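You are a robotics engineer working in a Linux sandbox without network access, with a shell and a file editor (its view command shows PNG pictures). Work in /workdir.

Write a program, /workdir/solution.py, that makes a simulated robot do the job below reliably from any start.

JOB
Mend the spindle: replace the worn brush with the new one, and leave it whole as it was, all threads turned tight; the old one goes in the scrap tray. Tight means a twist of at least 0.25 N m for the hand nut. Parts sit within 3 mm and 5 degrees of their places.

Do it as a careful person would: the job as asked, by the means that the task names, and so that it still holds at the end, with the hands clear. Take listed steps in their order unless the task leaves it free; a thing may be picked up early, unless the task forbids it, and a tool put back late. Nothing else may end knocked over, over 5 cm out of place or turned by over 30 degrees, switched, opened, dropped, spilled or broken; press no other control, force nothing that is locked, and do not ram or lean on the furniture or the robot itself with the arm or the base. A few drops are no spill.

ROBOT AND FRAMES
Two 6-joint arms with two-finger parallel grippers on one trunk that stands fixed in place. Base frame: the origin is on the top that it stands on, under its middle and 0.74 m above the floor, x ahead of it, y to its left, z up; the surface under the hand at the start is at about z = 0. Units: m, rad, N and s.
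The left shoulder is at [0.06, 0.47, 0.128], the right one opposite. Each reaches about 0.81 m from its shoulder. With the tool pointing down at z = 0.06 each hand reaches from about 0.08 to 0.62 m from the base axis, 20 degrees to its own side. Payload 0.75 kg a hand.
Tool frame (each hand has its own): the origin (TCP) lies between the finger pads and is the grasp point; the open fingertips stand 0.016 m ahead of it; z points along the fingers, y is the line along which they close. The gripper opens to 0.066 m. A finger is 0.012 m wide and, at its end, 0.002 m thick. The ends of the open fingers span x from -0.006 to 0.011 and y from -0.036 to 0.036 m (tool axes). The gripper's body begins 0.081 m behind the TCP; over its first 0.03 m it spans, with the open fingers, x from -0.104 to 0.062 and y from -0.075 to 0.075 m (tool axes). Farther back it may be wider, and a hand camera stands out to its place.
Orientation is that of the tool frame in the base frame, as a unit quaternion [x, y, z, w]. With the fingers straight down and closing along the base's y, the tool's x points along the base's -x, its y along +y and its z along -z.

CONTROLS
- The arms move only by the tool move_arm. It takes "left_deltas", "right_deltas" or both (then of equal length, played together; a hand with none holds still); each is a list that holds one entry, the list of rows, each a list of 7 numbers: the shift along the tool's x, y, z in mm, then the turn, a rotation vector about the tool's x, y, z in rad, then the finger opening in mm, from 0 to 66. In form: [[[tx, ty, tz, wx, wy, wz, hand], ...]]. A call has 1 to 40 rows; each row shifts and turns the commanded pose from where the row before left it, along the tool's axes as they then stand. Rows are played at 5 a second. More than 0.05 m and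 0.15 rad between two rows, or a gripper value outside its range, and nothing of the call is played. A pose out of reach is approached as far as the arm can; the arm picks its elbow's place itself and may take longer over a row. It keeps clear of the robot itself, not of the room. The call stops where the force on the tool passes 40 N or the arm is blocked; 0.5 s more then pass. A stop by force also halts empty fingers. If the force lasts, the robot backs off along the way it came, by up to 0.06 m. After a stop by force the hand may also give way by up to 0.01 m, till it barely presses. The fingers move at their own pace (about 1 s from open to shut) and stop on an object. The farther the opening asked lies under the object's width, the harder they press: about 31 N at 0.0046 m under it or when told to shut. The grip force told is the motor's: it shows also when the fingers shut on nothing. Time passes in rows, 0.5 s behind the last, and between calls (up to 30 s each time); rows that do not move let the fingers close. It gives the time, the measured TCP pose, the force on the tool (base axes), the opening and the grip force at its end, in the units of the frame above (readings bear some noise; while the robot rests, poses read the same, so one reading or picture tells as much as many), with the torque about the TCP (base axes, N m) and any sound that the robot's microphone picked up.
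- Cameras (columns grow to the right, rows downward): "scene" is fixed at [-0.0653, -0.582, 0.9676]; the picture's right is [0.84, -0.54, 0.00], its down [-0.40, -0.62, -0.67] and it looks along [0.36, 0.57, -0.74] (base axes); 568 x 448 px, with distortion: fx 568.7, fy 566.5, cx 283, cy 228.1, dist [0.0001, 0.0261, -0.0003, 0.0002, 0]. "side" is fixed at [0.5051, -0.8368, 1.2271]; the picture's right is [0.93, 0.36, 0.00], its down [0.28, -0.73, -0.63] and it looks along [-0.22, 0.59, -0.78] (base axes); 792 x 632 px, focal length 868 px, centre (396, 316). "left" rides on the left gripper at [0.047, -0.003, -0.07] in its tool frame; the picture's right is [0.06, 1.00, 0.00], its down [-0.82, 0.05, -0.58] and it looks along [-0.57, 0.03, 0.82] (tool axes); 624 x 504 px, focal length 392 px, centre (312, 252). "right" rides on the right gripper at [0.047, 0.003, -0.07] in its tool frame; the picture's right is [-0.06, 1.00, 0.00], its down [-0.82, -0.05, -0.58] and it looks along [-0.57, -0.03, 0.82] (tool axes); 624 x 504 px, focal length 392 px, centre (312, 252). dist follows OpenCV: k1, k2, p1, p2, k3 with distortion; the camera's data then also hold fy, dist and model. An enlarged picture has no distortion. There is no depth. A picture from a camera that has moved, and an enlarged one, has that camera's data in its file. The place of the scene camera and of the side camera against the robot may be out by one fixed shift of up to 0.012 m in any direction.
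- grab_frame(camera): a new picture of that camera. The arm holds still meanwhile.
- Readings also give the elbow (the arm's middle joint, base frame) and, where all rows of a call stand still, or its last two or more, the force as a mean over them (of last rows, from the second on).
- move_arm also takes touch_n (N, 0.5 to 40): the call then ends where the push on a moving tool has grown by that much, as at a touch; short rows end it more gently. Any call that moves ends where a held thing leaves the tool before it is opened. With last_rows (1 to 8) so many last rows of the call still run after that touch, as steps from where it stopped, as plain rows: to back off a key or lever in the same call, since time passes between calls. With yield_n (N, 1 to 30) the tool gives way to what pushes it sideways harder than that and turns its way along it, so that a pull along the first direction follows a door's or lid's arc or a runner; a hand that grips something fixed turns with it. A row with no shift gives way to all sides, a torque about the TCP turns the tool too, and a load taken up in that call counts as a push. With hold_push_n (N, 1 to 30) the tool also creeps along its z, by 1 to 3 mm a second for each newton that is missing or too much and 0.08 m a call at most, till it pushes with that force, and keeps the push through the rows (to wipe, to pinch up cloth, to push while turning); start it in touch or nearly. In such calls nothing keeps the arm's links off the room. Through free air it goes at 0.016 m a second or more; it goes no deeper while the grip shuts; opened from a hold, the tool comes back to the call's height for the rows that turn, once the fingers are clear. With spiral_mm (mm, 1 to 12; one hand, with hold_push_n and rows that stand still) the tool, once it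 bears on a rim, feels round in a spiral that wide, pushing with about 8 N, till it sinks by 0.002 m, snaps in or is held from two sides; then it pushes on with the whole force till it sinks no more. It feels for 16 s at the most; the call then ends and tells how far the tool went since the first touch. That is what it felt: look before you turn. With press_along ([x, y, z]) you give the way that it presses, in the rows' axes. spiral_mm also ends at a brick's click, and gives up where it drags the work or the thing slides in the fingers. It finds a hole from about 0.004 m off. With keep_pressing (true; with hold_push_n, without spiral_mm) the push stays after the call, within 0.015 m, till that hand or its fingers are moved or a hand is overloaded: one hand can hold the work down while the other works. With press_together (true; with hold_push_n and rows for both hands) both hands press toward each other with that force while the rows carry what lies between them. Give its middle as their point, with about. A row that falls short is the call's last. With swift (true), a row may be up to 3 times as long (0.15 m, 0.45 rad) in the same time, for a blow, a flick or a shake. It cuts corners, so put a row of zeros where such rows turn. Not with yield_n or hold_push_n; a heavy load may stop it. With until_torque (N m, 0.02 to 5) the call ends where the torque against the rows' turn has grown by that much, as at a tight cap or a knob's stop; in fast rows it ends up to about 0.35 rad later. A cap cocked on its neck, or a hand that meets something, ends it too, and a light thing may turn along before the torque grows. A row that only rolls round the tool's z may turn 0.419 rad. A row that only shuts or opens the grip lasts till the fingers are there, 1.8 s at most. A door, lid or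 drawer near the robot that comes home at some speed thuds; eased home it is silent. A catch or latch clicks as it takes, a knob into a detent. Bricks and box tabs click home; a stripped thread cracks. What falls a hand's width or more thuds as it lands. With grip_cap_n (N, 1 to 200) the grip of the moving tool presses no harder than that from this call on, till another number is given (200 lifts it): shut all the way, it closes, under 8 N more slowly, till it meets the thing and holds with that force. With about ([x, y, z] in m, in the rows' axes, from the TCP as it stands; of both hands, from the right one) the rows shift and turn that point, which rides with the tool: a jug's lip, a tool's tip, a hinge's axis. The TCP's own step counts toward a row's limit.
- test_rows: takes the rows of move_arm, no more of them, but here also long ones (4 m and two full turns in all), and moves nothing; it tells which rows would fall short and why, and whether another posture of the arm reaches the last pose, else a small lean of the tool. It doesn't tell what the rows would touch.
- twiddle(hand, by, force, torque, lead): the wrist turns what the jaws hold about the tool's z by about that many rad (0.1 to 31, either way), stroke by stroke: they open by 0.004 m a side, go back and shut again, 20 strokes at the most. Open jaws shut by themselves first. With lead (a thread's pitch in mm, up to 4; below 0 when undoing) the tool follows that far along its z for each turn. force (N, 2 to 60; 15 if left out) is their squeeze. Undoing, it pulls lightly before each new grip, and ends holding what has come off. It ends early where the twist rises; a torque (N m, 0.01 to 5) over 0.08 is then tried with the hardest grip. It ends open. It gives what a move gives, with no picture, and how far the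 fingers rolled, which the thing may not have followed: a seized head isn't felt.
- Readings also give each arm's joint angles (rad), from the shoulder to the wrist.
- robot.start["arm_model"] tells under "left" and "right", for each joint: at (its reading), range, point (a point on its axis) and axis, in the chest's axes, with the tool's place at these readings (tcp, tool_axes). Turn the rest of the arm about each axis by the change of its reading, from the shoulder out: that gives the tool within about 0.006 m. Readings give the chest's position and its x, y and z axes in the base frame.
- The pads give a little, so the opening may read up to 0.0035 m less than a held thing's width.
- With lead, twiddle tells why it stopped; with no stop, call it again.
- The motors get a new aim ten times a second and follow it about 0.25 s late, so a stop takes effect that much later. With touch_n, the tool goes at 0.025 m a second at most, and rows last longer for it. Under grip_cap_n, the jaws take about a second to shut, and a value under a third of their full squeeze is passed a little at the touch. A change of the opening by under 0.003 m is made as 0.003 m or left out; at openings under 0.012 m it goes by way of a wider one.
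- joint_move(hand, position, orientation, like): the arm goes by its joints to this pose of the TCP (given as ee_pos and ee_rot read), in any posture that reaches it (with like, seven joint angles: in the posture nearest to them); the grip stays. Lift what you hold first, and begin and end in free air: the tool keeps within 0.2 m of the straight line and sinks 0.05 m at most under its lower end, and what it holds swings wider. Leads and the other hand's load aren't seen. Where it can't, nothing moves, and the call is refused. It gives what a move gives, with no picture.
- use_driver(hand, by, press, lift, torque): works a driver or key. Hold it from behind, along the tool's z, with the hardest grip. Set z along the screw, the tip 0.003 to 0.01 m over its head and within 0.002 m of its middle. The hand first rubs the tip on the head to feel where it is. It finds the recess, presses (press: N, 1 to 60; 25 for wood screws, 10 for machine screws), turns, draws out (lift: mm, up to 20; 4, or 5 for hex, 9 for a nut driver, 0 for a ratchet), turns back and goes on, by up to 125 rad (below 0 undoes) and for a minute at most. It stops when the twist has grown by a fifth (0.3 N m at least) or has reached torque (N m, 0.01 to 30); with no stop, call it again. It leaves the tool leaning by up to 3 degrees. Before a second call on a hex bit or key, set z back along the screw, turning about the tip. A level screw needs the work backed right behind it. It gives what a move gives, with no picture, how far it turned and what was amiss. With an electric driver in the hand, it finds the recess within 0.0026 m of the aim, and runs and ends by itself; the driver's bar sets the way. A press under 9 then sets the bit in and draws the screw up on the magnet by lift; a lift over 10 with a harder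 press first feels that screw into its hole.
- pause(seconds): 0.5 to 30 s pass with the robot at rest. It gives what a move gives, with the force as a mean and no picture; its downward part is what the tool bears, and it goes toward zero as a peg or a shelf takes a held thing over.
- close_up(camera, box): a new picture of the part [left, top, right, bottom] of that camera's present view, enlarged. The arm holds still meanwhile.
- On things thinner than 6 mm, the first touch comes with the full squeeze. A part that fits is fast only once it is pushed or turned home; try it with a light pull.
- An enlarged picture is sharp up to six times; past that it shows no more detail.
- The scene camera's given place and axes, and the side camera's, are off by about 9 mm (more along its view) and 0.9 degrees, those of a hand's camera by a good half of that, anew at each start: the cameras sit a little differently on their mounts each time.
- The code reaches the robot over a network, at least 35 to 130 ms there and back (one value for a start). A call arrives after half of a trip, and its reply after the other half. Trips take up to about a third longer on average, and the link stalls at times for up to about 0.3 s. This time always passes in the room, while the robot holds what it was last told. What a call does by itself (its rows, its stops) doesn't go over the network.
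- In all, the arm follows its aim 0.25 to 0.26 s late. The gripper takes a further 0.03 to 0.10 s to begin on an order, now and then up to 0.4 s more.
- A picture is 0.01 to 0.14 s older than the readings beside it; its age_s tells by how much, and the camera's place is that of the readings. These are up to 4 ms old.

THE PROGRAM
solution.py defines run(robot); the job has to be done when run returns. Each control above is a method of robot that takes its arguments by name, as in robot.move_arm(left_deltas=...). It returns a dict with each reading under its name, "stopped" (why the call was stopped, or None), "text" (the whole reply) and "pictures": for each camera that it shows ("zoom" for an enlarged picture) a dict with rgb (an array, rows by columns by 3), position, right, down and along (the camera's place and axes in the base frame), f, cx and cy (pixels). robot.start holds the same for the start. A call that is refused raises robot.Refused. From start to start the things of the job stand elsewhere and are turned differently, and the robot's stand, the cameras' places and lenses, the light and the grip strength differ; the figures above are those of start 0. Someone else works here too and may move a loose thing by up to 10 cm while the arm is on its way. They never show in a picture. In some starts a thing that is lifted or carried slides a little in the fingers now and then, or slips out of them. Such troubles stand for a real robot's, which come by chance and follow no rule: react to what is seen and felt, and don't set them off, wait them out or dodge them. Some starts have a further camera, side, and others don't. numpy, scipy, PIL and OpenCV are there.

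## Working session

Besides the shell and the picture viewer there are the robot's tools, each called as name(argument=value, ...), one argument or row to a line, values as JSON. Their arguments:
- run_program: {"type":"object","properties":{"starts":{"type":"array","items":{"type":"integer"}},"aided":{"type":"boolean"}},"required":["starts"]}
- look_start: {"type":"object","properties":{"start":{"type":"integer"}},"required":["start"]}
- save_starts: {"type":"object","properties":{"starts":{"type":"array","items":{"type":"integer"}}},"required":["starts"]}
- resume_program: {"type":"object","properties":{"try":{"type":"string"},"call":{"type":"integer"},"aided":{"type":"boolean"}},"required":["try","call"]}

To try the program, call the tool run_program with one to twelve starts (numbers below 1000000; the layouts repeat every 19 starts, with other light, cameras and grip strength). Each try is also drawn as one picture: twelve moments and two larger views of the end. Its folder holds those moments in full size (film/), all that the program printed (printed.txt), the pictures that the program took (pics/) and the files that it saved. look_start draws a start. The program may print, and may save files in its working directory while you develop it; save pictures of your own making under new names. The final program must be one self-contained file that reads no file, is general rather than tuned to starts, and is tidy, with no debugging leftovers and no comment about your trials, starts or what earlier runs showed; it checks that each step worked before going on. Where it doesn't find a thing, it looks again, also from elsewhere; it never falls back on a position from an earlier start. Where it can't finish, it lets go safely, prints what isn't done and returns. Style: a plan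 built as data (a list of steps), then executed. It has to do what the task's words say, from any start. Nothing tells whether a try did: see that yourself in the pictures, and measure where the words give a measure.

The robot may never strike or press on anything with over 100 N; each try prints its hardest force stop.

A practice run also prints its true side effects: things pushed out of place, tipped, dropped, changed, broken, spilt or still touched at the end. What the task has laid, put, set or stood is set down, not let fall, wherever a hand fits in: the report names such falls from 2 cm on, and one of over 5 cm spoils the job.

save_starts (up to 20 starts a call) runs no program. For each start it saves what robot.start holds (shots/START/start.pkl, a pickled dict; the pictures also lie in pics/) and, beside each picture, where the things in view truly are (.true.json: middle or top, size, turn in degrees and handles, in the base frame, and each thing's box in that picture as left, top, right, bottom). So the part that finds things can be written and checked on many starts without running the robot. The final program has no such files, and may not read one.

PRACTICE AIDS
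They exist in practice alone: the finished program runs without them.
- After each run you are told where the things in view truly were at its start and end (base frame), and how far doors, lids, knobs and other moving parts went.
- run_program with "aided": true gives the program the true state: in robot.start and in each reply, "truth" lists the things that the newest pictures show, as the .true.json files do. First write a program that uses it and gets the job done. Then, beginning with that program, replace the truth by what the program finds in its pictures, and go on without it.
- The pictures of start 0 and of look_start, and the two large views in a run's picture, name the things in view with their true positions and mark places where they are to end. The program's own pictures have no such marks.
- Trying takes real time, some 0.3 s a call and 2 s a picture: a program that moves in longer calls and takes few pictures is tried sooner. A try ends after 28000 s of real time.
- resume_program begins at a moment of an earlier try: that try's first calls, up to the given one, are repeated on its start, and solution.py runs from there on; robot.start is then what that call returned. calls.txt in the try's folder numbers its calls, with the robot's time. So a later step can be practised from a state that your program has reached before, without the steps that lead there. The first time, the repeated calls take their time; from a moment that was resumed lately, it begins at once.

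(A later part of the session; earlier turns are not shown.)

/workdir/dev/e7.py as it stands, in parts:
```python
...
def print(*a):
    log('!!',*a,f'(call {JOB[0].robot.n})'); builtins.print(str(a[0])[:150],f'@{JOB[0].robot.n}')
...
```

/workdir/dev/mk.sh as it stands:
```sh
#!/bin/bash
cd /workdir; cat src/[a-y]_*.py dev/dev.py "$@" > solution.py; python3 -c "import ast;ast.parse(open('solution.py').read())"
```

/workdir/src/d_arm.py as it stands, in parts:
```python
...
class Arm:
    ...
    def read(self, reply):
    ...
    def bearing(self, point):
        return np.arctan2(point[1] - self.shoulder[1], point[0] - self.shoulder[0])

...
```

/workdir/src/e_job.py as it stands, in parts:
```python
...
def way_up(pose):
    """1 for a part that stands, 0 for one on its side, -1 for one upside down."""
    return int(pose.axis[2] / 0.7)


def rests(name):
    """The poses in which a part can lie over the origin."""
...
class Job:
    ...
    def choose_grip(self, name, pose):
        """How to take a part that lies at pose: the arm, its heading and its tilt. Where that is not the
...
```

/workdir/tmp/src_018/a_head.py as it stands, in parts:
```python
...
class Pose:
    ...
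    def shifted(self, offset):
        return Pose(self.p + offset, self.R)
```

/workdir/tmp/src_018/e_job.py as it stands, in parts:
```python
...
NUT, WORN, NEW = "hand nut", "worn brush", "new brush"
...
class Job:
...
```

```bash
cd /workdir && cat dev/dev.py dev/e7.py dev/e9.py dev/lg.sh dev/vr.py dev/ins.py dev/dbg.py; ls runs
```

```text
import builtins, pickle, sys, os, traceback
np.set_printoptions(precision=2, suppress=True, linewidth=200)
_LOG=open('log.txt','w'); REC=[]; CLOCK=[0]; JOB=[None]; MOVES=[]; ARMS={}; TRUTH={}
def log(*a):
    builtins.print(*a,file=_LOG); _LOG.flush()
def tru(r,name):
    for t in r.get('truth',[]):
        if t['name']==name and 'centre' in t: return t
def extra(r): return ' | '.join(l for l in r['text'].split('\n') if not l.startswith(('left','right','chest','clock')))
def show(A,tag=''):
    p=A.tool.p*1000
    J=JOB[0]
    if J and J.hand is A: p=J.underside*1000; tag+='*'
    if A.spindle_sightings and np.linalg.norm(flat(A.tool.p-A.spindle))<0.03: p=p-flat(A.shaft())*1000; tag+='@S'
    log(f"  {A.side[0].upper()} {tag:22s} t={A.reply['clock']:.0f} p={np.round(p,1)} F={np.round(A.force,0)} Tz={A.torque[2]:.2f} o={A.opening*1000:.1f} q={A.joints[3:]} {A.reply['stopped'] or ''}")
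def rec(tag,view,things=()):
    REC.append(dict(tag=tag,rgb=cv2.imencode('.jpg',view.rgb,[1,96])[1].tobytes(),f=view.f,centre=view.centre,p=view.pose.p,R=view.pose.R,free=cv2.imencode('.png',view.free)[1].tobytes(),things=[([(s.radius/MM,s.low/MM,s.high/MM,s.colour,s.crisp,s.sides) for s in (shp(n))],p.p,p.R) for n,p in things]))
    return len(REC)-1
def shp(n): return SHAPES[n] if isinstance(n,str) else stack_shape(n) if (not n or isinstance(n[0],str)) else n
def dump():
    pickle.dump(REC,open('rec.pkl','wb'))
def caller(skip=('play','move','settle','grip','wrapped','locate','w_play','w_locate','w_track','w_move','go','press')):
    f=sys._getframe(2); via=[]
    while f.f_code.co_name in skip or f.f_code.co_name.startswith('<'):
        if f.f_code.co_name in('settle','grip'): via.append(f.f_code.co_name)
        f=f.f_back
    return ' '.join([f.f_code.co_name]+via)
FULL=['worn brush','spacer','felt disc','cotton mop','clamp flange','hand nut']
_play=Arm.play
def w_play(self,rows,**o):
    ARMS[self.side]=self; r=_play(self,rows,**o); show(self,caller()); CLOCK[0]+=1
    if any(k in o for k in('spiral_mm','until_torque','hold_push_n')) or 'sound' in self.reply['text'] or 'heard' in self.reply['text']: log('      ',extra(self.reply)[:300])
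    return r
Arm.play=w_play
_locate=locate; _track=track; _depth=[0]
def note(view,solids,fit,guess,others,tag):
    i=rec(tag+' %.2f'%fit.share,view,[(solids,fit.pose),*others])
    log(f"  #{i} {tag} share={fit.share:.2f} n={fit.count} p={np.round(fit.pose.p*1000,1)} d={np.round((fit.pose.p-guess.p)*1000,1)} lean={np.degrees(fit.pose.axis[:2])} sp={np.round(fit.spread[:5],1)}")
def w_locate(view,solids,guess,reach,others=(),floor=None):
    _depth[0]+=1
    try: fit=_locate(view,solids,guess,reach,others,floor)
    finally: _depth[0]-=1
    note(view,solids,fit,guess,others,caller()); return fit
def w_track(views,solids,pose,shift=10.0,lean=3.0,others=(),reach=2.5):
    fit=_track(views,solids,pose,shift,lean,others,reach)
    if not _depth[0]: note(views[0],solids,fit,pose,others,caller())
    return fit
locate=w_locate; track=w_track

_move=Arm.move
def w_move(self,*goals,**o):
    P=self.trace(goals,o.get('stride',0.03)); s0=self.drag; s1=self.rows(P)[1]; n=CLOCK[0]
    r=_move(self,*goals,**o); MOVES.append(dict(side=self.side,P=P,s0=s0,s1=s1,q=self.joints,n=n,held=JOB[0].hand is self,stopped=r)); e=(self.tool.p-goals[-1].p)*1000
    _LOG.seek(_LOG.tell()-1); log(' miss',np.round(e,1),'%.1f'%np.degrees(np.linalg.norm(rotvec(self.tool.R.T@goals[-1].R)))); return r
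Arm.move=w_move
def state(job):
    d={k:v for k,v in vars(job).items() if k not in('robot','arms','near','far','hand','held','slanted')}
    d['slanted']={A.side:y for A,y in job.slanted.items()}
    d['held']=job.held and vars(job.held); d['loose']={k:vars(p) for k,p in job.loose.items()}
    for k in ('near','far','hand'): d[k]=getattr(job,k) and getattr(job,k).side
    d['arms']=[dict(side=A.side,errors=A.errors,spindle=A.spindle,fingers=A.fingers,drag=A.drag,**{k:[vars(s)|dict(read=vars(s.read),seen=vars(s.seen)) for s in getattr(A,k)] for k in('spindle_sightings','table_sightings')}) for A in job.arms]
    return pickle.dumps(d)
def restore(job,blob):
    d=pickle.loads(blob); by={A.side:A for A in job.arms}
    for a in d.pop('arms'):
        A=by[a['side']]
        for k in('spindle_sightings','table_sightings'):
            L=[]
            for s in a[k]:
                o=Sighting.__new__(Sighting); o.__dict__.update(s,read=Pose(**s['read']),seen=Pose(**s['seen'])); L.append(o)
            a[k]=L
        A.__dict__.update(a)
    for k in ('near','far','hand'): d[k]=d[k] and by[d[k]]
    d['slanted']={by[k]:y for k,y in d['slanted'].items()}
    d['loose']={k:Pose(**p) for k,p in d['loose'].items()}; d['held']=d['held'] and Pose(**d['held']); job.__dict__.update(d)
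class Counted:
    def __init__(s,r): s._r=r; s.start=r.start; s.Refused=r.Refused; s.n=0
    def __getattr__(s,k):
        f=getattr(s._r,k)
        def g(**kw):
            r=f(**kw); s.n+=1; return r
        return g
_attempt=attempt; _run=run; STATES={}
def attempt(job,what,step,*args):
    k=[w for w,*_ in ALL].index(what) if what in [w for w,*_ in ALL] else 'x'
    log(f'== {k} {what} (call {job.robot.n})'); STATES[k]=(job.robot.n,state(job))
    return _attempt(job,what,step,*args)
ALL=list(PLAN)
def print(*a):
    log('!!',*a,f'(call {JOB[0].robot.n})'); builtins.print(str(a[0])[:150],f'@{JOB[0].robot.n}')
_regain=Job.regain
def w_regain(self):
    STATES['r%d'%self.robot.n]=(self.robot.n,state(self)); _regain(self)
Job.regain=w_regain
_init=Job.__init__
def w_init(job,robot):
    if robot.start['clock']>1:
        import glob
        opts=[]
        for src in open('/workdir/tmp/resume.txt').read().split():
          for d in glob.glob(f'/workdir/runs/{src}'):
            if not os.path.exists(d+'/states.pkl') or not os.path.exists(d+'/calls.txt'): continue
            old=pickle.load(open(d+'/states.pkl','rb')); T={int(l.split()[0]):float(l.split()[1]) for l in open(d+'/calls.txt') if l[0].isdigit()}
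            steps=[(v[0],k) for k,v in old.items() if isinstance(k,int)]
            for k,v in old.items():
                if k!='start' and k!='x' and v[0] in T: opts.append((abs(T[v[0]]-robot.start['clock']),d,k,k if isinstance(k,int) else max(s for s in steps if s[0]<=v[0])[1]))
        gap,d,k,first=min(opts,key=lambda o:o[0]); key=[] if isinstance(k,int) else [k]; old=pickle.load(open(d+'/states.pkl','rb')); log('resumed',gap,d,k,first)
        now=robot.start; robot.start=old['start']; _init(job,robot); n,blob=old[key[0] if key else first]; restore(job,blob); robot.n=n
        for A in job.arms: A.read(now)
        PLAN[:]=PLAN[first:]; JOB[0]=job
        if key: job.regain()
    else: _init(job,robot)
    JOB[0]=job; STATES['start']=dict(robot.start)
Job.__init__=w_init
def run(robot):
    try: _run(Counted(robot))
    except Exception as e:
        log('== CRASH',traceback.format_exc()[-900:]); builtins.print('CRASH',repr(e))
    finally:
        for A in JOB[0].arms: log('errors',A.side,A.errors,A.spindle)
        dump(); pickle.dump(MOVES,open('moves.pkl','wb')); pickle.dump(STATES,open('states.pkl','wb'))

_choose=Job.choose_grip
def w_choose(job,name,pose):
    c=_choose(job,name,pose); log(f'  GRIP {name} up={way_up(pose)} at',np.round(footing(name,pose).p*1000),'axis',pose.axis,'->',c[0].side,'yaw-b %.2f tilt %.0f'%(c[1]-c[0].bearing(pose.p),np.degrees(c[2])),c[3] and round(np.degrees(c[3]))); return c
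Job.choose_grip=w_choose
_identify=identify
def identify(view,solids,guesses,reach,others):
    _depth[0]+=1
    try: fit,like=_identify(view,solids,guesses,reach,others)
    finally: _depth[0]-=1
    note(view,solids,fit,guesses[0],others,'identify like=%.2f up=%.2f'%(like,fit.pose.axis[2])); return fit,like
def tr(job,tag,name):
    r=job.robot.grab_frame(camera=job.arm_for(name).side); t=tru(r,name); A=job.arm_for(name)
    builtins.print(tag,t and (t['centre'],t['tilt']),'tool',np.round(A.tool.p*1000,1),'o',round(A.opening*1000,1),'under',job.hand and np.round(job.underside*1000,1),'shaft',np.round(A.shaft()*1000,1))
_c=Job.close_on
def w_close(job,arm,name,pose,tilt):
    tr(job,f'before {np.round(pose.p*1000,1)}',name); _c(job,arm,name,pose,tilt); tr(job,'closed',name); job.see_held(); tr(job,'seen',name)
Job.close_on=w_close
_t=Job.thread_onto_shaft
def w_t(job,seat):
    tr(job,'over',job.part); job.see_held(); tr(job,'over seen',job.part); _t(job,seat); tr(job,'down',job.part)
Job.thread_onto_shaft=w_t
_w=Job.__init__
def w2(job,robot):
    _w(job,robot); PLAN[:]=PLAN[:2]
Job.__init__=w2
#!/bin/bash
# lg.sh run from to [width]
sed -n "/$2/,/$3/p" /workdir/runs/$1/log.txt | grep -v '^ *$' | sed 's/ q=\[[^]]*\]//; s/  */ /g; s/\[ /[/g; s/ \]/]/g; s/ sp=.*//' | cut -c1-${4:-170}
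exec(open('/workdir/dev/dbg.py').read())
# vr.py run size cols [index ranges or tag substrings]
vs=loadrec(sys.argv[1]); size=int(sys.argv[2]); cols=int(sys.argv[3]); sel=sys.argv[4:]
def want(i,v):
    for s in sel:
        if s[0].isdigit():
            a,_,b=s.partition('-')
            if int(a)<=i<=int(b or a): return True
        elif s in v.tag: return True
    return not sel
ims=[]
for i,v in enumerate(vs):
    if not want(i,v): continue
    im=overlay(v,[(shp(n),p) for n,p in v.things],size)
    cv2.putText(im,f'{i} {v.tag}',(3,14),0,0.5,(255,255,0),1,cv2.LINE_AA); ims.append(im)
sheet(ims,cols=cols); print(len(ims),'of',len(vs))
import sys,glob,re,numpy as np
num=lambda s:[float(x) for x in s.split()]
for part in sys.argv[2:]:
  print('##',part)
  for d in sorted(glob.glob(f'/workdir/runs/{sys.argv[1]}*')):
    on=False;o=[]
    for l in open(d+'/log.txt'):
        if l.startswith('== '): on=part in l and ('put on' in l or 'start the' in l)
        if not on: continue
        m=re.search(r'see_held share=(\S+).* d=\[([^]]*)\] lean=\[([^]]*)\]',l)
        if m: o.append('H%s(%.0f,%.0f,%.0f)'%(m[1][1:],*num(m[2])))
        m=re.search(r'(bear_down|thread_onto_shaft|enter_tip)\S*@S +t=\S+ p=\[([^]]*)\].*o=(\S+)',l)
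        if m:
            p=num(m[2]); k='b' if m[1]=='bear_down' else 'm' if 'miss' in l else 'S'
            if p[2]<184 and not (o and o[-1][0]==k=='b' and (p[2]<150 or abs(p[2]-last)<1)): o.append('%s%.1f,%.1f,%.0f'%(k,*p))
            last=p[2]
        if l.startswith('!!'): o.append('!!')
    print(d[-2:],' '.join(o)[:230])
import sys,glob,pickle,json
exec(''.join(open(f).read() for f in sorted(glob.glob('/workdir/src/[a-y]_*.py'))))
np.set_printoptions(precision=2, suppress=True, linewidth=200)
def overlay(view,things,size=450,crop=True):
    im=view.rgb.copy(); im=(255*(im/255.)**0.75).astype(np.uint8); im[view.free==0]//=2
    k=2; im=cv2.resize(im,None,fx=k,fy=k,interpolation=cv2.INTER_CUBIC); allp=[]
    for i,(s,p) in enumerate(things):
        _,px,n,sg=model_edges(view,s,p,[t for j,t in enumerate(things) if j!=i]); allp.append(px)
        for u in px: cv2.circle(im,tuple(np.round((u*k-0.5)*16).astype(int)),20,[(0,255,0),(255,0,255),(0,255,255)][i%3],-1,cv2.LINE_AA,4)
    P=np.vstack(allp) if allp else np.zeros((0,2))
    if crop and len(P):
        c=(P.min(0)+P.max(0))/2*k; h=(np.ptp(P,axis=0).max()/2+25)*k
    else: c=view.size*k/2; h=view.size.max()*k/2
    im=cv2.getRectSubPix(im,(int(2*h),int(2*h)),tuple(map(float,c)))
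    return cv2.resize(im,(size,size),interpolation=cv2.INTER_AREA)
def sheet(ims,out='/workdir/tmp/a.jpg',cols=4):
    ims=list(ims)
    while len(ims)%cols: ims.append(ims[0]*0)
    cv2.imwrite(out,np.vstack([np.hstack(ims[i:i+cols]) for i in range(0,len(ims),cols)])[...,::-1],[1,92])
def toolpose(d,side): return Pose(d[side+'_ee_pos'],Rotation.from_quat(d[side+'_ee_rot']).as_matrix())
FULL=['worn brush','spacer','felt disc','cotton mop','clamp flange','hand nut']
def loadrec(run):
    out=[]
    for r in pickle.load(open(glob.glob(f'/workdir/runs/{run}*')[0]+'/rec.pkl','rb')):
        if isinstance(r['rgb'],bytes): r['rgb']=cv2.imdecode(np.frombuffer(r['rgb'],np.uint8),1); r['free']=cv2.imdecode(np.frombuffer(r['free'],np.uint8),0)
        v=View(dict(rgb=r['rgb'],f=r['f'],cx=r['centre'][0],cy=r['centre'][1],right=r['R'][:,0],down=r['R'][:,1],along=r['R'][:,2],position=r['p'])); v.free=r['free']
        v.tag=r['tag']; v.things=[(n,Pose(p,R)) for n,p,R in r['things']]; out.append(v)
    return out
def shp(n): return SHAPES[n] if isinstance(n,str) else stack_shape(n) if (not n or isinstance(n[0],str)) else [Solid(*s) for s in n]
002_start3
003_start3
004_start11
005_start11
006_start11
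007_start11
007_start14
007_start17
007_start3
008_start0
008_start10
008_start15
008_start3
009_start0
009_start15
009_start3
010_start0
010_start15
010_start3
011_start0
011_start15
011_start3
012_start0
012_start10
012_start15
012_start3
013_start0
013_start15
014_start0
015_start0
016_start0
017_start10
017_start15
017_start3
017_start5
018_start20
018_start21
018_start23
018_start25
018_start26
018_start27
018_start28
018_start3
018_start31
018_start32
018_start35
018_start37
019_start20
020_start20
021_start21
```

```bash
cd /workdir && dev/mk.sh dev/e7.py && python3 - <<'E'
exec(open('/workdir/dev/dbg.py').read())
import time
st=pickle.load(open('shots/3/start.pkl','rb'))
class R: start=st; Refused=Exception
j=Job(R)
j.near,j.far=j.arms
for a in j.arms: a.spindle=np.array([.23,.15,0])
j.tray=np.array([0.3,-0.3,0]); j.bare[:]=True
j.stack=[]
for name,p in [(NEW,(.3,-.1,0)),(NUT,(.3,.45,0)),('spacer',(.38,.4,0)),('cotton mop',(.3,.5,0)),('felt disc',(.35,.55,0)),(NUT,(.15,.4,0)),(NUT,(.17,.15,0.0)),('spacer',(.3,.12,0.0))]:
    for k,r in enumerate(rests(name)):
        if k in (0,1,3,8,12):
            pose=r.shifted(np.array(p)); t=time.time()
            try:
                c=j.choose_grip(name,pose); print(name,p,k,way_up(pose),c[0].side,'%.2f %.0f'%(c[1]-c[0].bearing(pose.p),np.degrees(c[2])),c[3] and round(np.degrees(c[3])),'%.1fs'%(time.time()-t))
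            except Trouble as e: print(name,p,k,e,'%.1fs'%(time.time()-t))
E
```

```text
new brush (0.3, -0.1, 0) 0 1 right -0.30 52 None 0.1s
new brush (0.3, -0.1, 0) 1 the new brush lies where the hands can't get hold of it 0.2s
hand nut (0.3, 0.45, 0) 0 1 left -0.31 0 None 0.0s
hand nut (0.3, 0.45, 0) 1 -1 left -0.31 -38 52 0.1s
hand nut (0.3, 0.45, 0) 3 0 left 0.50 -38 52 0.0s
hand nut (0.3, 0.45, 0) 8 0 left -0.67 52 -38 0.0s
hand nut (0.3, 0.45, 0) 12 0 left 0.83 52 -38 0.0s
spacer (0.38, 0.4, 0) 0 1 left 0.45 42 None 0.1s
spacer (0.38, 0.4, 0) 1 0 left 0.22 -38 52 0.0s
spacer (0.38, 0.4, 0) 3 0 left 1.02 -38 52 0.0s
spacer (0.38, 0.4, 0) 8 0 left -0.17 52 -38 0.0s
spacer (0.38, 0.4, 0) 12 0 left 1.37 52 -38 0.0s
cotton mop (0.3, 0.5, 0) 0 1 left 0.00 0 None 0.0s
cotton mop (0.3, 0.5, 0) 1 the cotton mop lies where the hands can't get hold of it 0.1s
felt disc (0.35, 0.55, 0) 0 1 left 0.00 0 None 0.0s
felt disc (0.35, 0.55, 0) 1 the felt disc lies where the hands can't get hold of it 0.1s
hand nut (0.15, 0.4, 0) 0 1 left 0.27 -38 -38 0.6s
hand nut (0.15, 0.4, 0) 1 -1 left 0.27 -38 52 0.6s
hand nut (0.15, 0.4, 0) 3 0 left 1.15 -38 52 0.2s
hand nut (0.15, 0.4, 0) 8 0 left -0.11 -38 -38 0.2s
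hand nut (0.15, 0.4, 0) 12 0 left 1.34 -38 -38 0.2s
hand nut (0.17, 0.15, 0.0) 0 1 left 0.85 52 52 0.3s
hand nut (0.17, 0.15, 0.0) 1 -1 left 0.85 52 -38 0.2s
hand nut (0.17, 0.15, 0.0) 3 0 left -1.47 0 0.0 0.2s
hand nut (0.17, 0.15, 0.0) 8 0 left 0.44 52 -38 0.1s
hand nut (0.17, 0.15, 0.0) 12 0 left -1.15 -38 52 0.3s
spacer (0.3, 0.12, 0.0) 0 1 left 0.30 0 0.0 0.6s
spacer (0.3, 0.12, 0.0) 1 0 left 0.99 -38 52 0.0s
spacer (0.3, 0.12, 0.0) 3 0 left -1.37 52 -38 0.1s
spacer (0.3, 0.12, 0.0) 8 0 left 0.57 0 0.0 0.1s
spacer (0.3, 0.12, 0.0) 12 0 left -1.01 -38 52 0.2s
```

View /workdir/start0/pics/000_side.png

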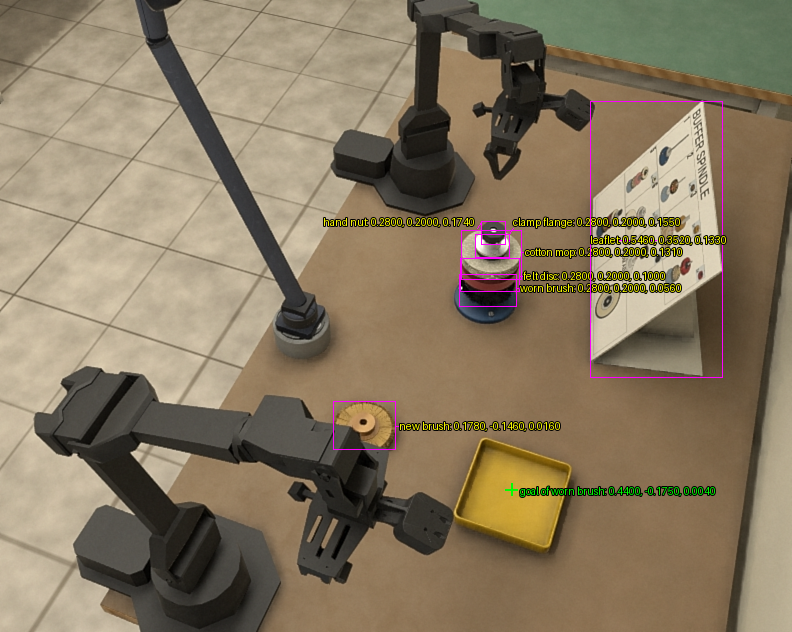

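run_program(
  starts=[38,39,40,41,42,43,44,45,46,47,48,49],
)

```text
start 38: the program ran to its end; ended at 703 s after 369 calls; force stops 0; side effects: none; picture: runs/022_start38/film.png
truly, at the start (base frame, m): new brush middle [0.178, -0.146, 0.016], turned 81.0 degrees; felt disc middle [0.28, 0.2, 0.1], turned -90.0 degrees; cotton mop middle [0.28, 0.2, 0.131], turned -90.0 degrees; clamp flange middle [0.28, 0.2, 0.155], turned -90.0 degrees; hand nut middle [0.28, 0.2, 0.174], turned -90.0 degrees; worn brush middle [0.28, 0.2, 0.056], turned -90.0 degrees; scrap tray top [0.44, -0.175, 0.004], turned -90.0 degrees; leaflet middle [0.546, 0.352, 0.133], turned -78.0 degrees
truly, at the end (base frame, m): new brush middle [0.28, 0.2, 0.056], turned 56.0 degrees; felt disc middle [0.28, 0.2, 0.101], turned -89.0 degrees; cotton mop middle [0.281, 0.2, 0.131], turned -89.0 degrees; clamp flange middle [0.28, 0.2, 0.155], turned -88.0 degrees; hand nut middle [0.28, 0.2, 0.174], turned -56.0 degrees; worn brush middle [0.445, -0.172, 0.02], turned -103.0 degrees; scrap tray top [0.44, -0.175, 0.004], turned -90.0 degrees; leaflet middle [0.546, 0.352, 0.133], turned -78.0 degrees
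Trying to put on the new brush: the fingers did not close on the new brush. @184
The spindle is mended. @369

start 39: the program ran to its end; ended at 713 s after 386 calls; force stops 0; side effects: none; picture: runs/022_start39/film.png
truly, at the start (base frame, m): new brush middle [0.124, -0.074, 0.016], turned 75.0 degrees; felt disc middle [0.23, 0.15, 0.1], turned -90.0 degrees; cotton mop middle [0.23, 0.15, 0.131], turned -90.0 degrees; clamp flange middle [0.23, 0.15, 0.155], turned -90.0 degrees; hand nut middle [0.23, 0.15, 0.174], turned -90.0 degrees; worn brush middle [0.23, 0.15, 0.056], turned -90.0 degrees; scrap tray top [0.39, -0.225, 0.004], turned -90.0 degrees; leaflet middle [0.491, 0.306, 0.133], turned -71.0 degrees; scrap tray middle [0.39, -0.225, 0.013], turned -90.0 degrees
truly, at the end (base frame, m): new brush middle [0.23, 0.15, 0.056], turned 68.0 degrees; felt disc middle [0.23, 0.15, 0.101], turned -89.0 degrees; cotton mop middle [0.23, 0.15, 0.131], turned -88.0 degrees; clamp flange middle [0.23, 0.15, 0.155], turned -87.0 degrees; hand nut middle [0.23, 0.15, 0.174], turned -67.0 degrees; worn brush middle [0.394, -0.221, 0.02], turned -128.0 degrees; scrap tray top [0.39, -0.225, 0.004], turned -90.0 degrees; leaflet middle [0.491, 0.306, 0.133], turned -71.0 degrees; scrap tray middle [0.39, -0.225, 0.013], turned -90.0 degrees
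Trying to put on the spacer: the fingers did not close on the spacer. @216
The spindle is mended. @386

start 40: the program ran to its end; ended at 790 s after 392 calls; force stops 0; side effects: none; picture: runs/022_start40/film.png
truly, at the start (base frame, m): new brush middle [0.325, 0.06, 0.016], turned -37.0 degrees; felt disc middle [0.23, 0.2, 0.1], turned -90.0 degrees; cotton mop middle [0.23, 0.2, 0.131], turned -90.0 degrees; clamp flange middle [0.23, 0.2, 0.155], turned -90.0 degrees; hand nut middle [0.23, 0.2, 0.174], turned -90.0 degrees; worn brush middle [0.23, 0.2, 0.056], turned -90.0 degrees; scrap tray top [0.39, -0.175, 0.004], turned -90.0 degrees; leaflet middle [0.6, 0.108, 0.133], turned -88.0 degrees; scrap tray middle [0.39, -0.175, 0.013], turned -90.0 degrees
truly, at the end (base frame, m): new brush middle [0.23, 0.2, 0.056], turned -30.0 degrees; felt disc middle [0.23, 0.199, 0.101], turned -87.0 degrees; cotton mop middle [0.23, 0.2, 0.131], turned -81.0 degrees; clamp flange middle [0.23, 0.2, 0.155], turned -80.0 degrees; hand nut middle [0.23, 0.2, 0.174], turned -64.0 degrees; worn brush middle [0.396, -0.172, 0.02], turned -108.0 degrees; scrap tray top [0.39, -0.175, 0.004], turned -90.0 degrees; scrap tray middle [0.39, -0.175, 0.013], turned -90.0 degrees
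The spindle is mended. @392

start 41: the program ran to its end; ended at 704 s after 369 calls; force stops 0; side effects: none; picture: runs/022_start41/film.png
truly, at the start (base frame, m): new brush middle [0.285, -0.194, 0.016], turned 135.0 degrees; felt disc middle [0.28, 0.15, 0.1], turned -90.0 degrees; cotton mop middle [0.28, 0.15, 0.131], turned -90.0 degrees; clamp flange middle [0.28, 0.15, 0.155], turned -90.0 degrees; hand nut middle [0.28, 0.15, 0.174], turned -90.0 degrees; worn brush middle [0.28, 0.15, 0.056], turned -90.0 degrees; scrap tray top [0.316, -0.014, 0.004], turned -75.0 degrees; scrap tray middle [0.316, -0.014, 0.013], turned -75.0 degrees; leaflet middle [0.592, 0.16, 0.133], turned -96.0 degrees
truly, at the end (base frame, m): new brush middle [0.28, 0.151, 0.056], turned 157.0 degrees; felt disc middle [0.28, 0.15, 0.101], turned -90.0 degrees; cotton mop middle [0.28, 0.15, 0.131], turned -89.0 degrees; clamp flange middle [0.28, 0.15, 0.155], turned -81.0 degrees; hand nut middle [0.28, 0.15, 0.174], turned -63.0 degrees; worn brush middle [0.316, -0.008, 0.02], turned -90.0 degrees; scrap tray top [0.316, -0.014, 0.004], turned -75.0 degrees
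The spindle is mended. @369

start 42: the program ran to its end; ended at 732 s after 381 calls; force stops 0; side effects: none; picture: runs/022_start42/film.png
truly, at the start (base frame, m): new brush middle [0.307, -0.217, 0.016], turned 39.0 degrees; felt disc middle [0.23, 0.2, 0.1], turned -90.0 degrees; cotton mop middle [0.23, 0.2, 0.131], turned -90.0 degrees; clamp flange middle [0.23, 0.2, 0.155], turned -90.0 degrees; hand nut middle [0.23, 0.2, 0.174], turned -90.0 degrees; worn brush middle [0.23, 0.2, 0.056], turned -90.0 degrees; scrap tray top [0.255, -0.008, 0.004], turned 147.0 degrees; leaflet middle [0.541, 0.092, 0.133], turned -102.0 degrees
truly, at the end (base frame, m): new brush middle [0.23, 0.2, 0.056], turned 53.0 degrees; felt disc middle [0.23, 0.199, 0.101], turned -89.0 degrees; cotton mop middle [0.23, 0.2, 0.131], turned -89.0 degrees; clamp flange middle [0.23, 0.2, 0.155], turned -80.0 degrees; hand nut middle [0.23, 0.2, 0.174], turned -63.0 degrees; worn brush middle [0.259, -0.005, 0.02], turned -90.0 degrees; scrap tray top [0.255, -0.008, 0.004], turned 147.0 degrees; scrap tray middle [0.255, -0.008, 0.013], turned 147.0 degrees
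The spindle is mended. @381

start 43: the program ran to its end; ended at 683 s after 361 calls; force stops 0; side effects: none; picture: runs/022_start43/film.png
truly, at the start (base frame, m): new brush middle [0.212, 0.074, 0.016], turned -5.0 degrees; felt disc middle [0.28, 0.2, 0.1], turned -90.0 degrees; cotton mop middle [0.28, 0.2, 0.131], turned -90.0 degrees; clamp flange middle [0.28, 0.2, 0.155], turned -90.0 degrees; hand nut middle [0.28, 0.2, 0.174], turned -90.0 degrees; worn brush middle [0.28, 0.2, 0.056], turned -90.0 degrees; scrap tray top [0.254, -0.217, 0.004], turned -52.0 degrees; leaflet middle [0.586, 0.333, 0.133], turned -108.0 degrees; scrap tray middle [0.254, -0.217, 0.013], turned -52.0 degrees
truly, at the end (base frame, m): new brush middle [0.28, 0.201, 0.056], turned 16.0 degrees; felt disc middle [0.28, 0.2, 0.101], turned -89.0 degrees; cotton mop middle [0.28, 0.2, 0.131], turned -84.0 degrees; clamp flange middle [0.28, 0.2, 0.155], turned -89.0 degrees; hand nut middle [0.28, 0.2, 0.174], turned -57.0 degrees; worn brush middle [0.258, -0.212, 0.02], turned -83.0 degrees; scrap tray top [0.254, -0.217, 0.004], turned -52.0 degrees; scrap tray middle [0.254, -0.217, 0.013], turned -52.0 degrees
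The spindle is mended. @361

start 44: the program ran to its end; ended at 711 s after 375 calls; force stops 0; side effects: none; picture: runs/022_start44/film.png
truly, at the start (base frame, m): new brush middle [0.257, -0.015, 0.016], turned -116.0 degrees; felt disc middle [0.28, 0.15, 0.1], turned -90.0 degrees; cotton mop middle [0.28, 0.15, 0.131], turned -90.0 degrees; clamp flange middle [0.28, 0.15, 0.155], turned -90.0 degrees; hand nut middle [0.28, 0.15, 0.174], turned -90.0 degrees; worn brush middle [0.28, 0.15, 0.056], turned -90.0 degrees; scrap tray top [0.31, -0.206, 0.004], turned 30.0 degrees; leaflet middle [0.503, 0.278, 0.133], turned -83.0 degrees; scrap tray middle [0.31, -0.206, 0.013], turned 30.0 degrees
truly, at the end (base frame, m): new brush middle [0.28, 0.15, 0.056], turned -114.0 degrees; felt disc middle [0.28, 0.15, 0.101], turned -90.0 degrees; cotton mop middle [0.28, 0.15, 0.131], turned -90.0 degrees; clamp flange middle [0.28, 0.15, 0.155], turned -79.0 degrees; hand nut middle [0.28, 0.15, 0.174], turned -61.0 degrees; worn brush middle [0.311, -0.2, 0.02], turned -112.0 degrees; scrap tray top [0.31, -0.206, 0.004], turned 30.0 degrees; scrap tray middle [0.31, -0.206, 0.013], turned 30.0 degrees; leaflet middle [0.503, 0.278, 0.133], turned -83.0 degrees
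The spindle is mended. @375

start 45: the program ran to its end; ended at 663 s after 366 calls; force stops 0; side effects: none; picture: runs/022_start45/film.png
truly, at the start (base frame, m): new brush middle [0.319, -0.258, 0.016], turned -3.0 degrees; felt disc middle [0.28, 0.1, 0.1], turned -90.0 degrees; cotton mop middle [0.28, 0.1, 0.131], turned -90.0 degrees; clamp flange middle [0.28, 0.1, 0.155], turned -90.0 degrees; hand nut middle [0.28, 0.1, 0.174], turned -90.0 degrees; worn brush middle [0.28, 0.1, 0.056], turned -90.0 degrees; scrap tray top [0.234, -0.073, 0.004], turned -137.0 degrees; scrap tray middle [0.234, -0.073, 0.013], turned -137.0 degrees; leaflet middle [0.544, -0.014, 0.133], turned -103.0 degrees
truly, at the end (base frame, m): new brush middle [0.28, 0.101, 0.056], turned 15.0 degrees; felt disc middle [0.28, 0.101, 0.101], turned -89.0 degrees; cotton mop middle [0.28, 0.099, 0.131], turned -90.0 degrees; clamp flange middle [0.28, 0.1, 0.155], turned -81.0 degrees; hand nut middle [0.28, 0.1, 0.174], turned -65.0 degrees; worn brush middle [0.234, -0.065, 0.02], turned -89.0 degrees; scrap tray top [0.234, -0.073, 0.004], turned -137.0 degrees; scrap tray middle [0.234, -0.073, 0.013], turned -137.0 degrees
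The spindle is mended. @366

start 46: the program ran to its end; ended at 675 s after 375 calls; force stops 0; side effects: none; picture: runs/022_start46/film.png
truly, at the start (base frame, m): new brush middle [0.245, 0.022, 0.016], turned 102.0 degrees; felt disc middle [0.28, 0.15, 0.1], turned -90.0 degrees; cotton mop middle [0.28, 0.15, 0.131], turned -90.0 degrees; clamp flange middle [0.28, 0.15, 0.155], turned -90.0 degrees; hand nut middle [0.28, 0.15, 0.174], turned -90.0 degrees; worn brush middle [0.28, 0.15, 0.056], turned -90.0 degrees; scrap tray top [0.44, -0.225, 0.004], turned -90.0 degrees; leaflet middle [0.561, 0.117, 0.133], turned -95.0 degrees; scrap tray middle [0.44, -0.225, 0.013], turned -90.0 degrees
truly, at the end (base frame, m): new brush middle [0.28, 0.151, 0.056], turned 111.0 degrees; felt disc middle [0.28, 0.149, 0.101], turned -90.0 degrees; cotton mop middle [0.28, 0.15, 0.131], turned -89.0 degrees; clamp flange middle [0.28, 0.15, 0.155], turned -88.0 degrees; hand nut middle [0.28, 0.15, 0.174], turned -60.0 degrees; worn brush middle [0.446, -0.222, 0.02], turned -119.0 degrees; scrap tray top [0.44, -0.225, 0.004], turned -90.0 degrees; scrap tray middle [0.44, -0.225, 0.013], turned -90.0 degrees
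The spindle is mended. @375

start 47: the program ran to its end; ended at 697 s after 380 calls; force stops 0; side effects: none; picture: runs/022_start47/film.png
truly, at the start (base frame, m): new brush middle [0.235, -0.048, 0.016], turned -58.0 degrees; felt disc middle [0.28, 0.15, 0.1], turned -90.0 degrees; cotton mop middle [0.28, 0.15, 0.131], turned -90.0 degrees; clamp flange middle [0.28, 0.15, 0.155], turned -90.0 degrees; hand nut middle [0.28, 0.15, 0.174], turned -90.0 degrees; worn brush middle [0.28, 0.15, 0.056], turned -90.0 degrees; scrap tray top [0.315, -0.267, 0.004], turned 39.0 degrees; leaflet middle [0.505, 0.173, 0.133], turned -108.0 degrees; scrap tray middle [0.315, -0.267, 0.013], turned 39.0 degrees
truly, at the end (base frame, m): new brush middle [0.28, 0.15, 0.056], turned -71.0 degrees; felt disc middle [0.28, 0.15, 0.101], turned -92.0 degrees; cotton mop middle [0.28, 0.15, 0.131], turned -91.0 degrees; clamp flange middle [0.28, 0.15, 0.155], turned -75.0 degrees; hand nut middle [0.28, 0.15, 0.174], turned -60.0 degrees; worn brush middle [0.316, -0.263, 0.02], turned -112.0 degrees; scrap tray top [0.315, -0.267, 0.004], turned 39.0 degrees; scrap tray middle [0.315, -0.267, 0.013], turned 39.0 degrees; leaflet middle [0.505, 0.173, 0.133], turned -108.0 degrees
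The spindle is mended. @380

start 48: the program ran to its end; ended at 717 s after 380 calls; force stops 0; side effects: none; picture: runs/022_start48/film.png
truly, at the start (base frame, m): new brush middle [0.215, -0.02, 0.016], turned -83.0 degrees; felt disc middle [0.18, 0.15, 0.1], turned -90.0 degrees; cotton mop middle [0.18, 0.15, 0.131], turned -90.0 degrees; clamp flange middle [0.18, 0.15, 0.155], turned -90.0 degrees; hand nut middle [0.18, 0.15, 0.174], turned -90.0 degrees; worn brush middle [0.18, 0.15, 0.056], turned -90.0 degrees; scrap tray top [0.143, -0.256, 0.004], turned -18.0 degrees; leaflet middle [0.509, 0.25, 0.133], turned -86.0 degrees; scrap tray middle [0.143, -0.256, 0.013], turned -18.0 degrees
truly, at the end (base frame, m): new brush middle [0.18, 0.151, 0.056], turned -63.0 degrees; felt disc middle [0.18, 0.15, 0.101], turned -91.0 degrees; cotton mop middle [0.18, 0.15, 0.131], turned -91.0 degrees; clamp flange middle [0.18, 0.15, 0.155], turned -90.0 degrees; hand nut middle [0.18, 0.15, 0.174], turned -74.0 degrees; worn brush middle [0.143, -0.255, 0.02], turned -72.0 degrees; scrap tray top [0.143, -0.256, 0.004], turned -18.0 degrees; scrap tray middle [0.143, -0.256, 0.013], turned -18.0 degrees
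Trying to put on the cotton mop: the fingers did not close on the cotton mop. @264
Trying to put on the cotton mop: the cotton mop lies where the hands can't get hold of it. @269
The spindle is mended. @380

start 49: the program ran to its end; ended at 716 s after 361 calls; force stops 0; side effects: none; picture: runs/022_start49/film.png
truly, at the start (base frame, m): new brush middle [0.257, -0.03, 0.016], turned 128.0 degrees; felt disc middle [0.28, 0.2, 0.1], turned -90.0 degrees; cotton mop middle [0.28, 0.2, 0.131], turned -90.0 degrees; clamp flange middle [0.28, 0.2, 0.155], turned -90.0 degrees; hand nut middle [0.28, 0.2, 0.174], turned -90.0 degrees; worn brush middle [0.28, 0.2, 0.056], turned -90.0 degrees; scrap tray top [0.44, -0.175, 0.004], turned -90.0 degrees; leaflet middle [0.509, 0.17, 0.133], turned -78.0 degrees
truly, at the end (base frame, m): new brush middle [0.28, 0.201, 0.056], turned 127.0 degrees; felt disc middle [0.28, 0.2, 0.101], turned -79.0 degrees; cotton mop middle [0.28, 0.2, 0.131], turned -87.0 degrees; clamp flange middle [0.28, 0.2, 0.155], turned -88.0 degrees; hand nut middle [0.28, 0.2, 0.174], turned -55.0 degrees; worn brush middle [0.443, -0.169, 0.02], turned -93.0 degrees; scrap tray top [0.44, -0.175, 0.004], turned -90.0 degrees; leaflet middle [0.509, 0.17, 0.133], turned -78.0 degrees
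The spindle is mended. @361
```

```bash
cd /workdir && mkdir -p tmp/src_022 && cp src/*.py tmp/src_022/ && dev/lg.sh 022_start48 "put on the cotton mop (call" "== 11" 190 | head -50; grep -h "GRIP" runs/022_*/log.txt | awk '{print}' | sed 's/  */ /g' | grep -v "None$" | head -20
```

```text
== 10 put on the cotton mop (call 256)
 GRIP cotton mop up=1 at [237. 634. 0.] axis [-0. 0. 1.] -> left yaw-b 0.00 tilt 0 None
 L travel t=504 p=[224.4 621.3 100.1] F=[1. 1. 3.] Tz=0.03 o=66.1 miss [2.5 0.8 0.1] 0.2
 #44 see_loose share=0.83 n=315 p=[236.1 632.7 -0.2] d=[-0.4 -1.4 -0.2] lean=[0.09 -0.]
 L grasp t=506 p=[236.3 632.7 59.9] F=[1. 1. 2.] Tz=0.03 o=66.1 miss [-1.4 -1.3 -0.6] 0.3
 L grasp t=507 p=[236.9 635. 45.5] F=[-1. 1. 3.] Tz=0.01 o=66.1 miss [-0.9 1. -0.] 0.5
 L grasp t=508 p=[237.3 634.2 37.2] F=[-0. -0. 2.] Tz=-0.02 o=66.1 miss [-0.5 0.2 -0.3] 0.2
 L grasp settle t=509 p=[238.2 633.2 34.5] F=[0. -1. 1.] Tz=0.06 o=66.1 miss [0.4 -0.8 -1.] 0.1
 L close_on grip t=510 p=[238.1 632.6 33.6] F=[0. 0. 1.] Tz=0.02 o=0.0 
 L close_on grip t=512 p=[238. 632.6 33.6] F=[-0. 0. 0.] Tz=0.04 o=65.5 
!! Trying to put on the cotton mop: the fingers did not close on the cotton mop. (call 264)
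 L regain t=514 p=[237.3 631.5 241.1] F=[0. -0. -3.] Tz=-0.01 o=65.5 miss [-0.6 -1.1 -0.9] 0.1
 L travel t=516 p=[207.8 606.9 331.2] F=[0. -0. -3.] Tz=0.00 o=65.5 miss [1.2 0.6 1.2] 0.2
 L travel t=518 p=[206.9 604.6 300.4] F=[1. 2. 3.] Tz=-0.01 o=65.5 miss [-1.3 0.1 0.4] 0.4
 #45 identify share=0.86 n=345 p=[278.6 669.2 3.8] d=[-1.4 -0.4 3.8] lean=[-0.08 -0.14]
 #46 identify share=0.87 n=292 p=[278.6 669.2 21.6] d=[2.5 1.4 -7.4] lean=[0. 0.1]
 #47 identify like=0.93 up=-1.00 share=0.87 n=292 p=[278.6 669.2 21.6] d=[-1.4 -0.5 21.6] lean=[0. 0.1]
!! Trying to put on the cotton mop: the cotton mop lies where the hands can't get hold of it. (call 269)
 L travel t=520 p=[208.1 604.1 328.6] F=[-2. -1. -3.] Tz=-0.02 o=65.5 miss [0.1 -0.7 -1.4] 0.3
 L travel t=522 p=[208. 606.4 301.3] F=[2. 3. 2.] Tz=-0.05 o=65.5 miss [0.1 1.5 1.3] 0.4
 #48 identify share=0.85 n=341 p=[278.5 669. 4.] d=[-1. -1.2 4.] lean=[-0.05 -0.16]
 #49 identify share=0.85 n=286 p=[278.5 668.9 21.7] d=[1.9 1.7 -7.3] lean=[-0.05 0.17]
 #50 identify like=0.94 up=1.00 share=0.85 n=341 p=[278.5 669. 4.] d=[-1. -1.2 4.] lean=[-0.05 -0.16]
 GRIP cotton mop up=1 at [278. 669. 4.] axis [0. 0. 1.] -> left yaw-b 0.00 tilt 0 None
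 L travel t=526 p=[261.5 655.6 102.4] F=[0. 1. 2.] Tz=0.01 o=65.5 miss [-2. 0.3 -1.2] 0.2
 #51 see_loose share=0.83 n=319 p=[279.1 670.2 -0.4] d=[0.9 1.4 -3.9] lean=[0.03 -0.01]
 L grasp t=528 p=[280.3 671. 58.3] F=[-2. -2. 0.] Tz=0.03 o=65.5 miss [-0.4 -0.6 -2.] 0.3
 L grasp t=529 p=[280.8 670.1 45.2] F=[0. 1. 2.] Tz=-0.01 o=65.5 miss [0.2 -1.4 -0.2] 0.1
 L grasp t=530 p=[282. 672. 37.4] F=[0. 0. 2.] Tz=0.03 o=65.5 miss [1.4 0.4 0.] 0.2
 L grasp settle t=531 p=[280.6 671.9 35.9] F=[1. 1. 2.] Tz=0.01 o=65.5 miss [-0. 0.3 0.5] 0.2
 L close_on grip t=532 p=[280.2 671.7 35.] F=[1. 0. 3.] Tz=-0.06 o=34.3 
 L take_from_table* t=534 p=[278.1 670.9 39.1] F=[1. 1. -4.] Tz=0.01 o=34.3 miss [-0.8 0.4 -0.6] 0.2
 L travel*@S t=541 p=[1.6 1. 205.6] F=[-1. 4. -3.] Tz=0.04 o=34.3 miss [1.7 0.6 0.6] 0.5
 #52 see_held share=0.80 n=186 p=[186.6 150.9 204.3] d=[0.3 -0.2 -1.3] lean=[-0.19 -0.36]
 L enters*@S t=542 p=[0.9 0.9 189.4] F=[1. -5. 1.] Tz=-0.01 o=34.3 miss [0.9 0.7 -3.6] 0.5
 L enters*@S t=543 p=[0.1 -0.1 188.9] F=[2. -4. 2.] Tz=0.01 o=34.3 miss [0.2 -0.1 1.5] 0.2
 L enters*@S t=544 p=[-0.2 0.5 186.6] F=[2. -4. 2.] Tz=-0.03 o=34.3 miss [-0.1 0.6 1.6] 0.2
 L enters*@S t=545 p=[-0.6 0.3 182.] F=[2. -3. 0.] Tz=-0.04 o=34.3 miss [-0.6 0.4 0.] 0.2
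 L enters*@S t=546 p=[-0.4 -0.6 174.] F=[1. -1. 2.] Tz=-0.02 o=34.3 miss [-0.5 -0.4 2.] 0.5
 L bear_down*@S t=550 p=[-0.1 -0.5 141.9] F=[0. -1. 3.] Tz=0.00 o=34.3 
 L bear_down*@S t=553 p=[0. -0.8 131.7] F=[1. -1. 4.] Tz=-0.01 o=34.3 
 L bear_down*@S t=555 p=[0.1 -0.7 123.3] F=[1. -2. 2.] Tz=-0.04 o=34.3 
 L bear_down*@S t=556 p=[0.1 -0.5 114.9] F=[1. -2. 2.] Tz=-0.02 o=34.3 
 L bear_down*@S t=558 p=[0.1 -0.6 114.7] F=[1. -1. 9.] Tz=-0.02 o=34.3 
 L let_go grip@S t=559 p=[-0.1 -0.9 151.1] F=[0. 1. 2.] Tz=-0.04 o=66.1 
 L let_go@S t=560 p=[-0.4 -1.3 174.8] F=[1. -1. -2.] Tz=0.00 o=66.1 miss [-0.3 -0.5 -1.2] 0.2
 L travel@S t=562 p=[-7.7 18.6 231.8] F=[2. -4. 2.] Tz=0.02 o=66.1 miss [-0.3 -0.4 -0.2] 0.5
 #53 see_spindle share=0.75 n=408 p=[184. 149.8 0.2] d=[-0.5 -0.6 0.2] lean=[0.18 0.12]
 #54 is_seated share=0.85 n=300 p=[184.4 150. 115.6] d=[0. 0. -0.] lean=[-0.11 0.05]
== 11 put on the clamp flange (call 297)
```

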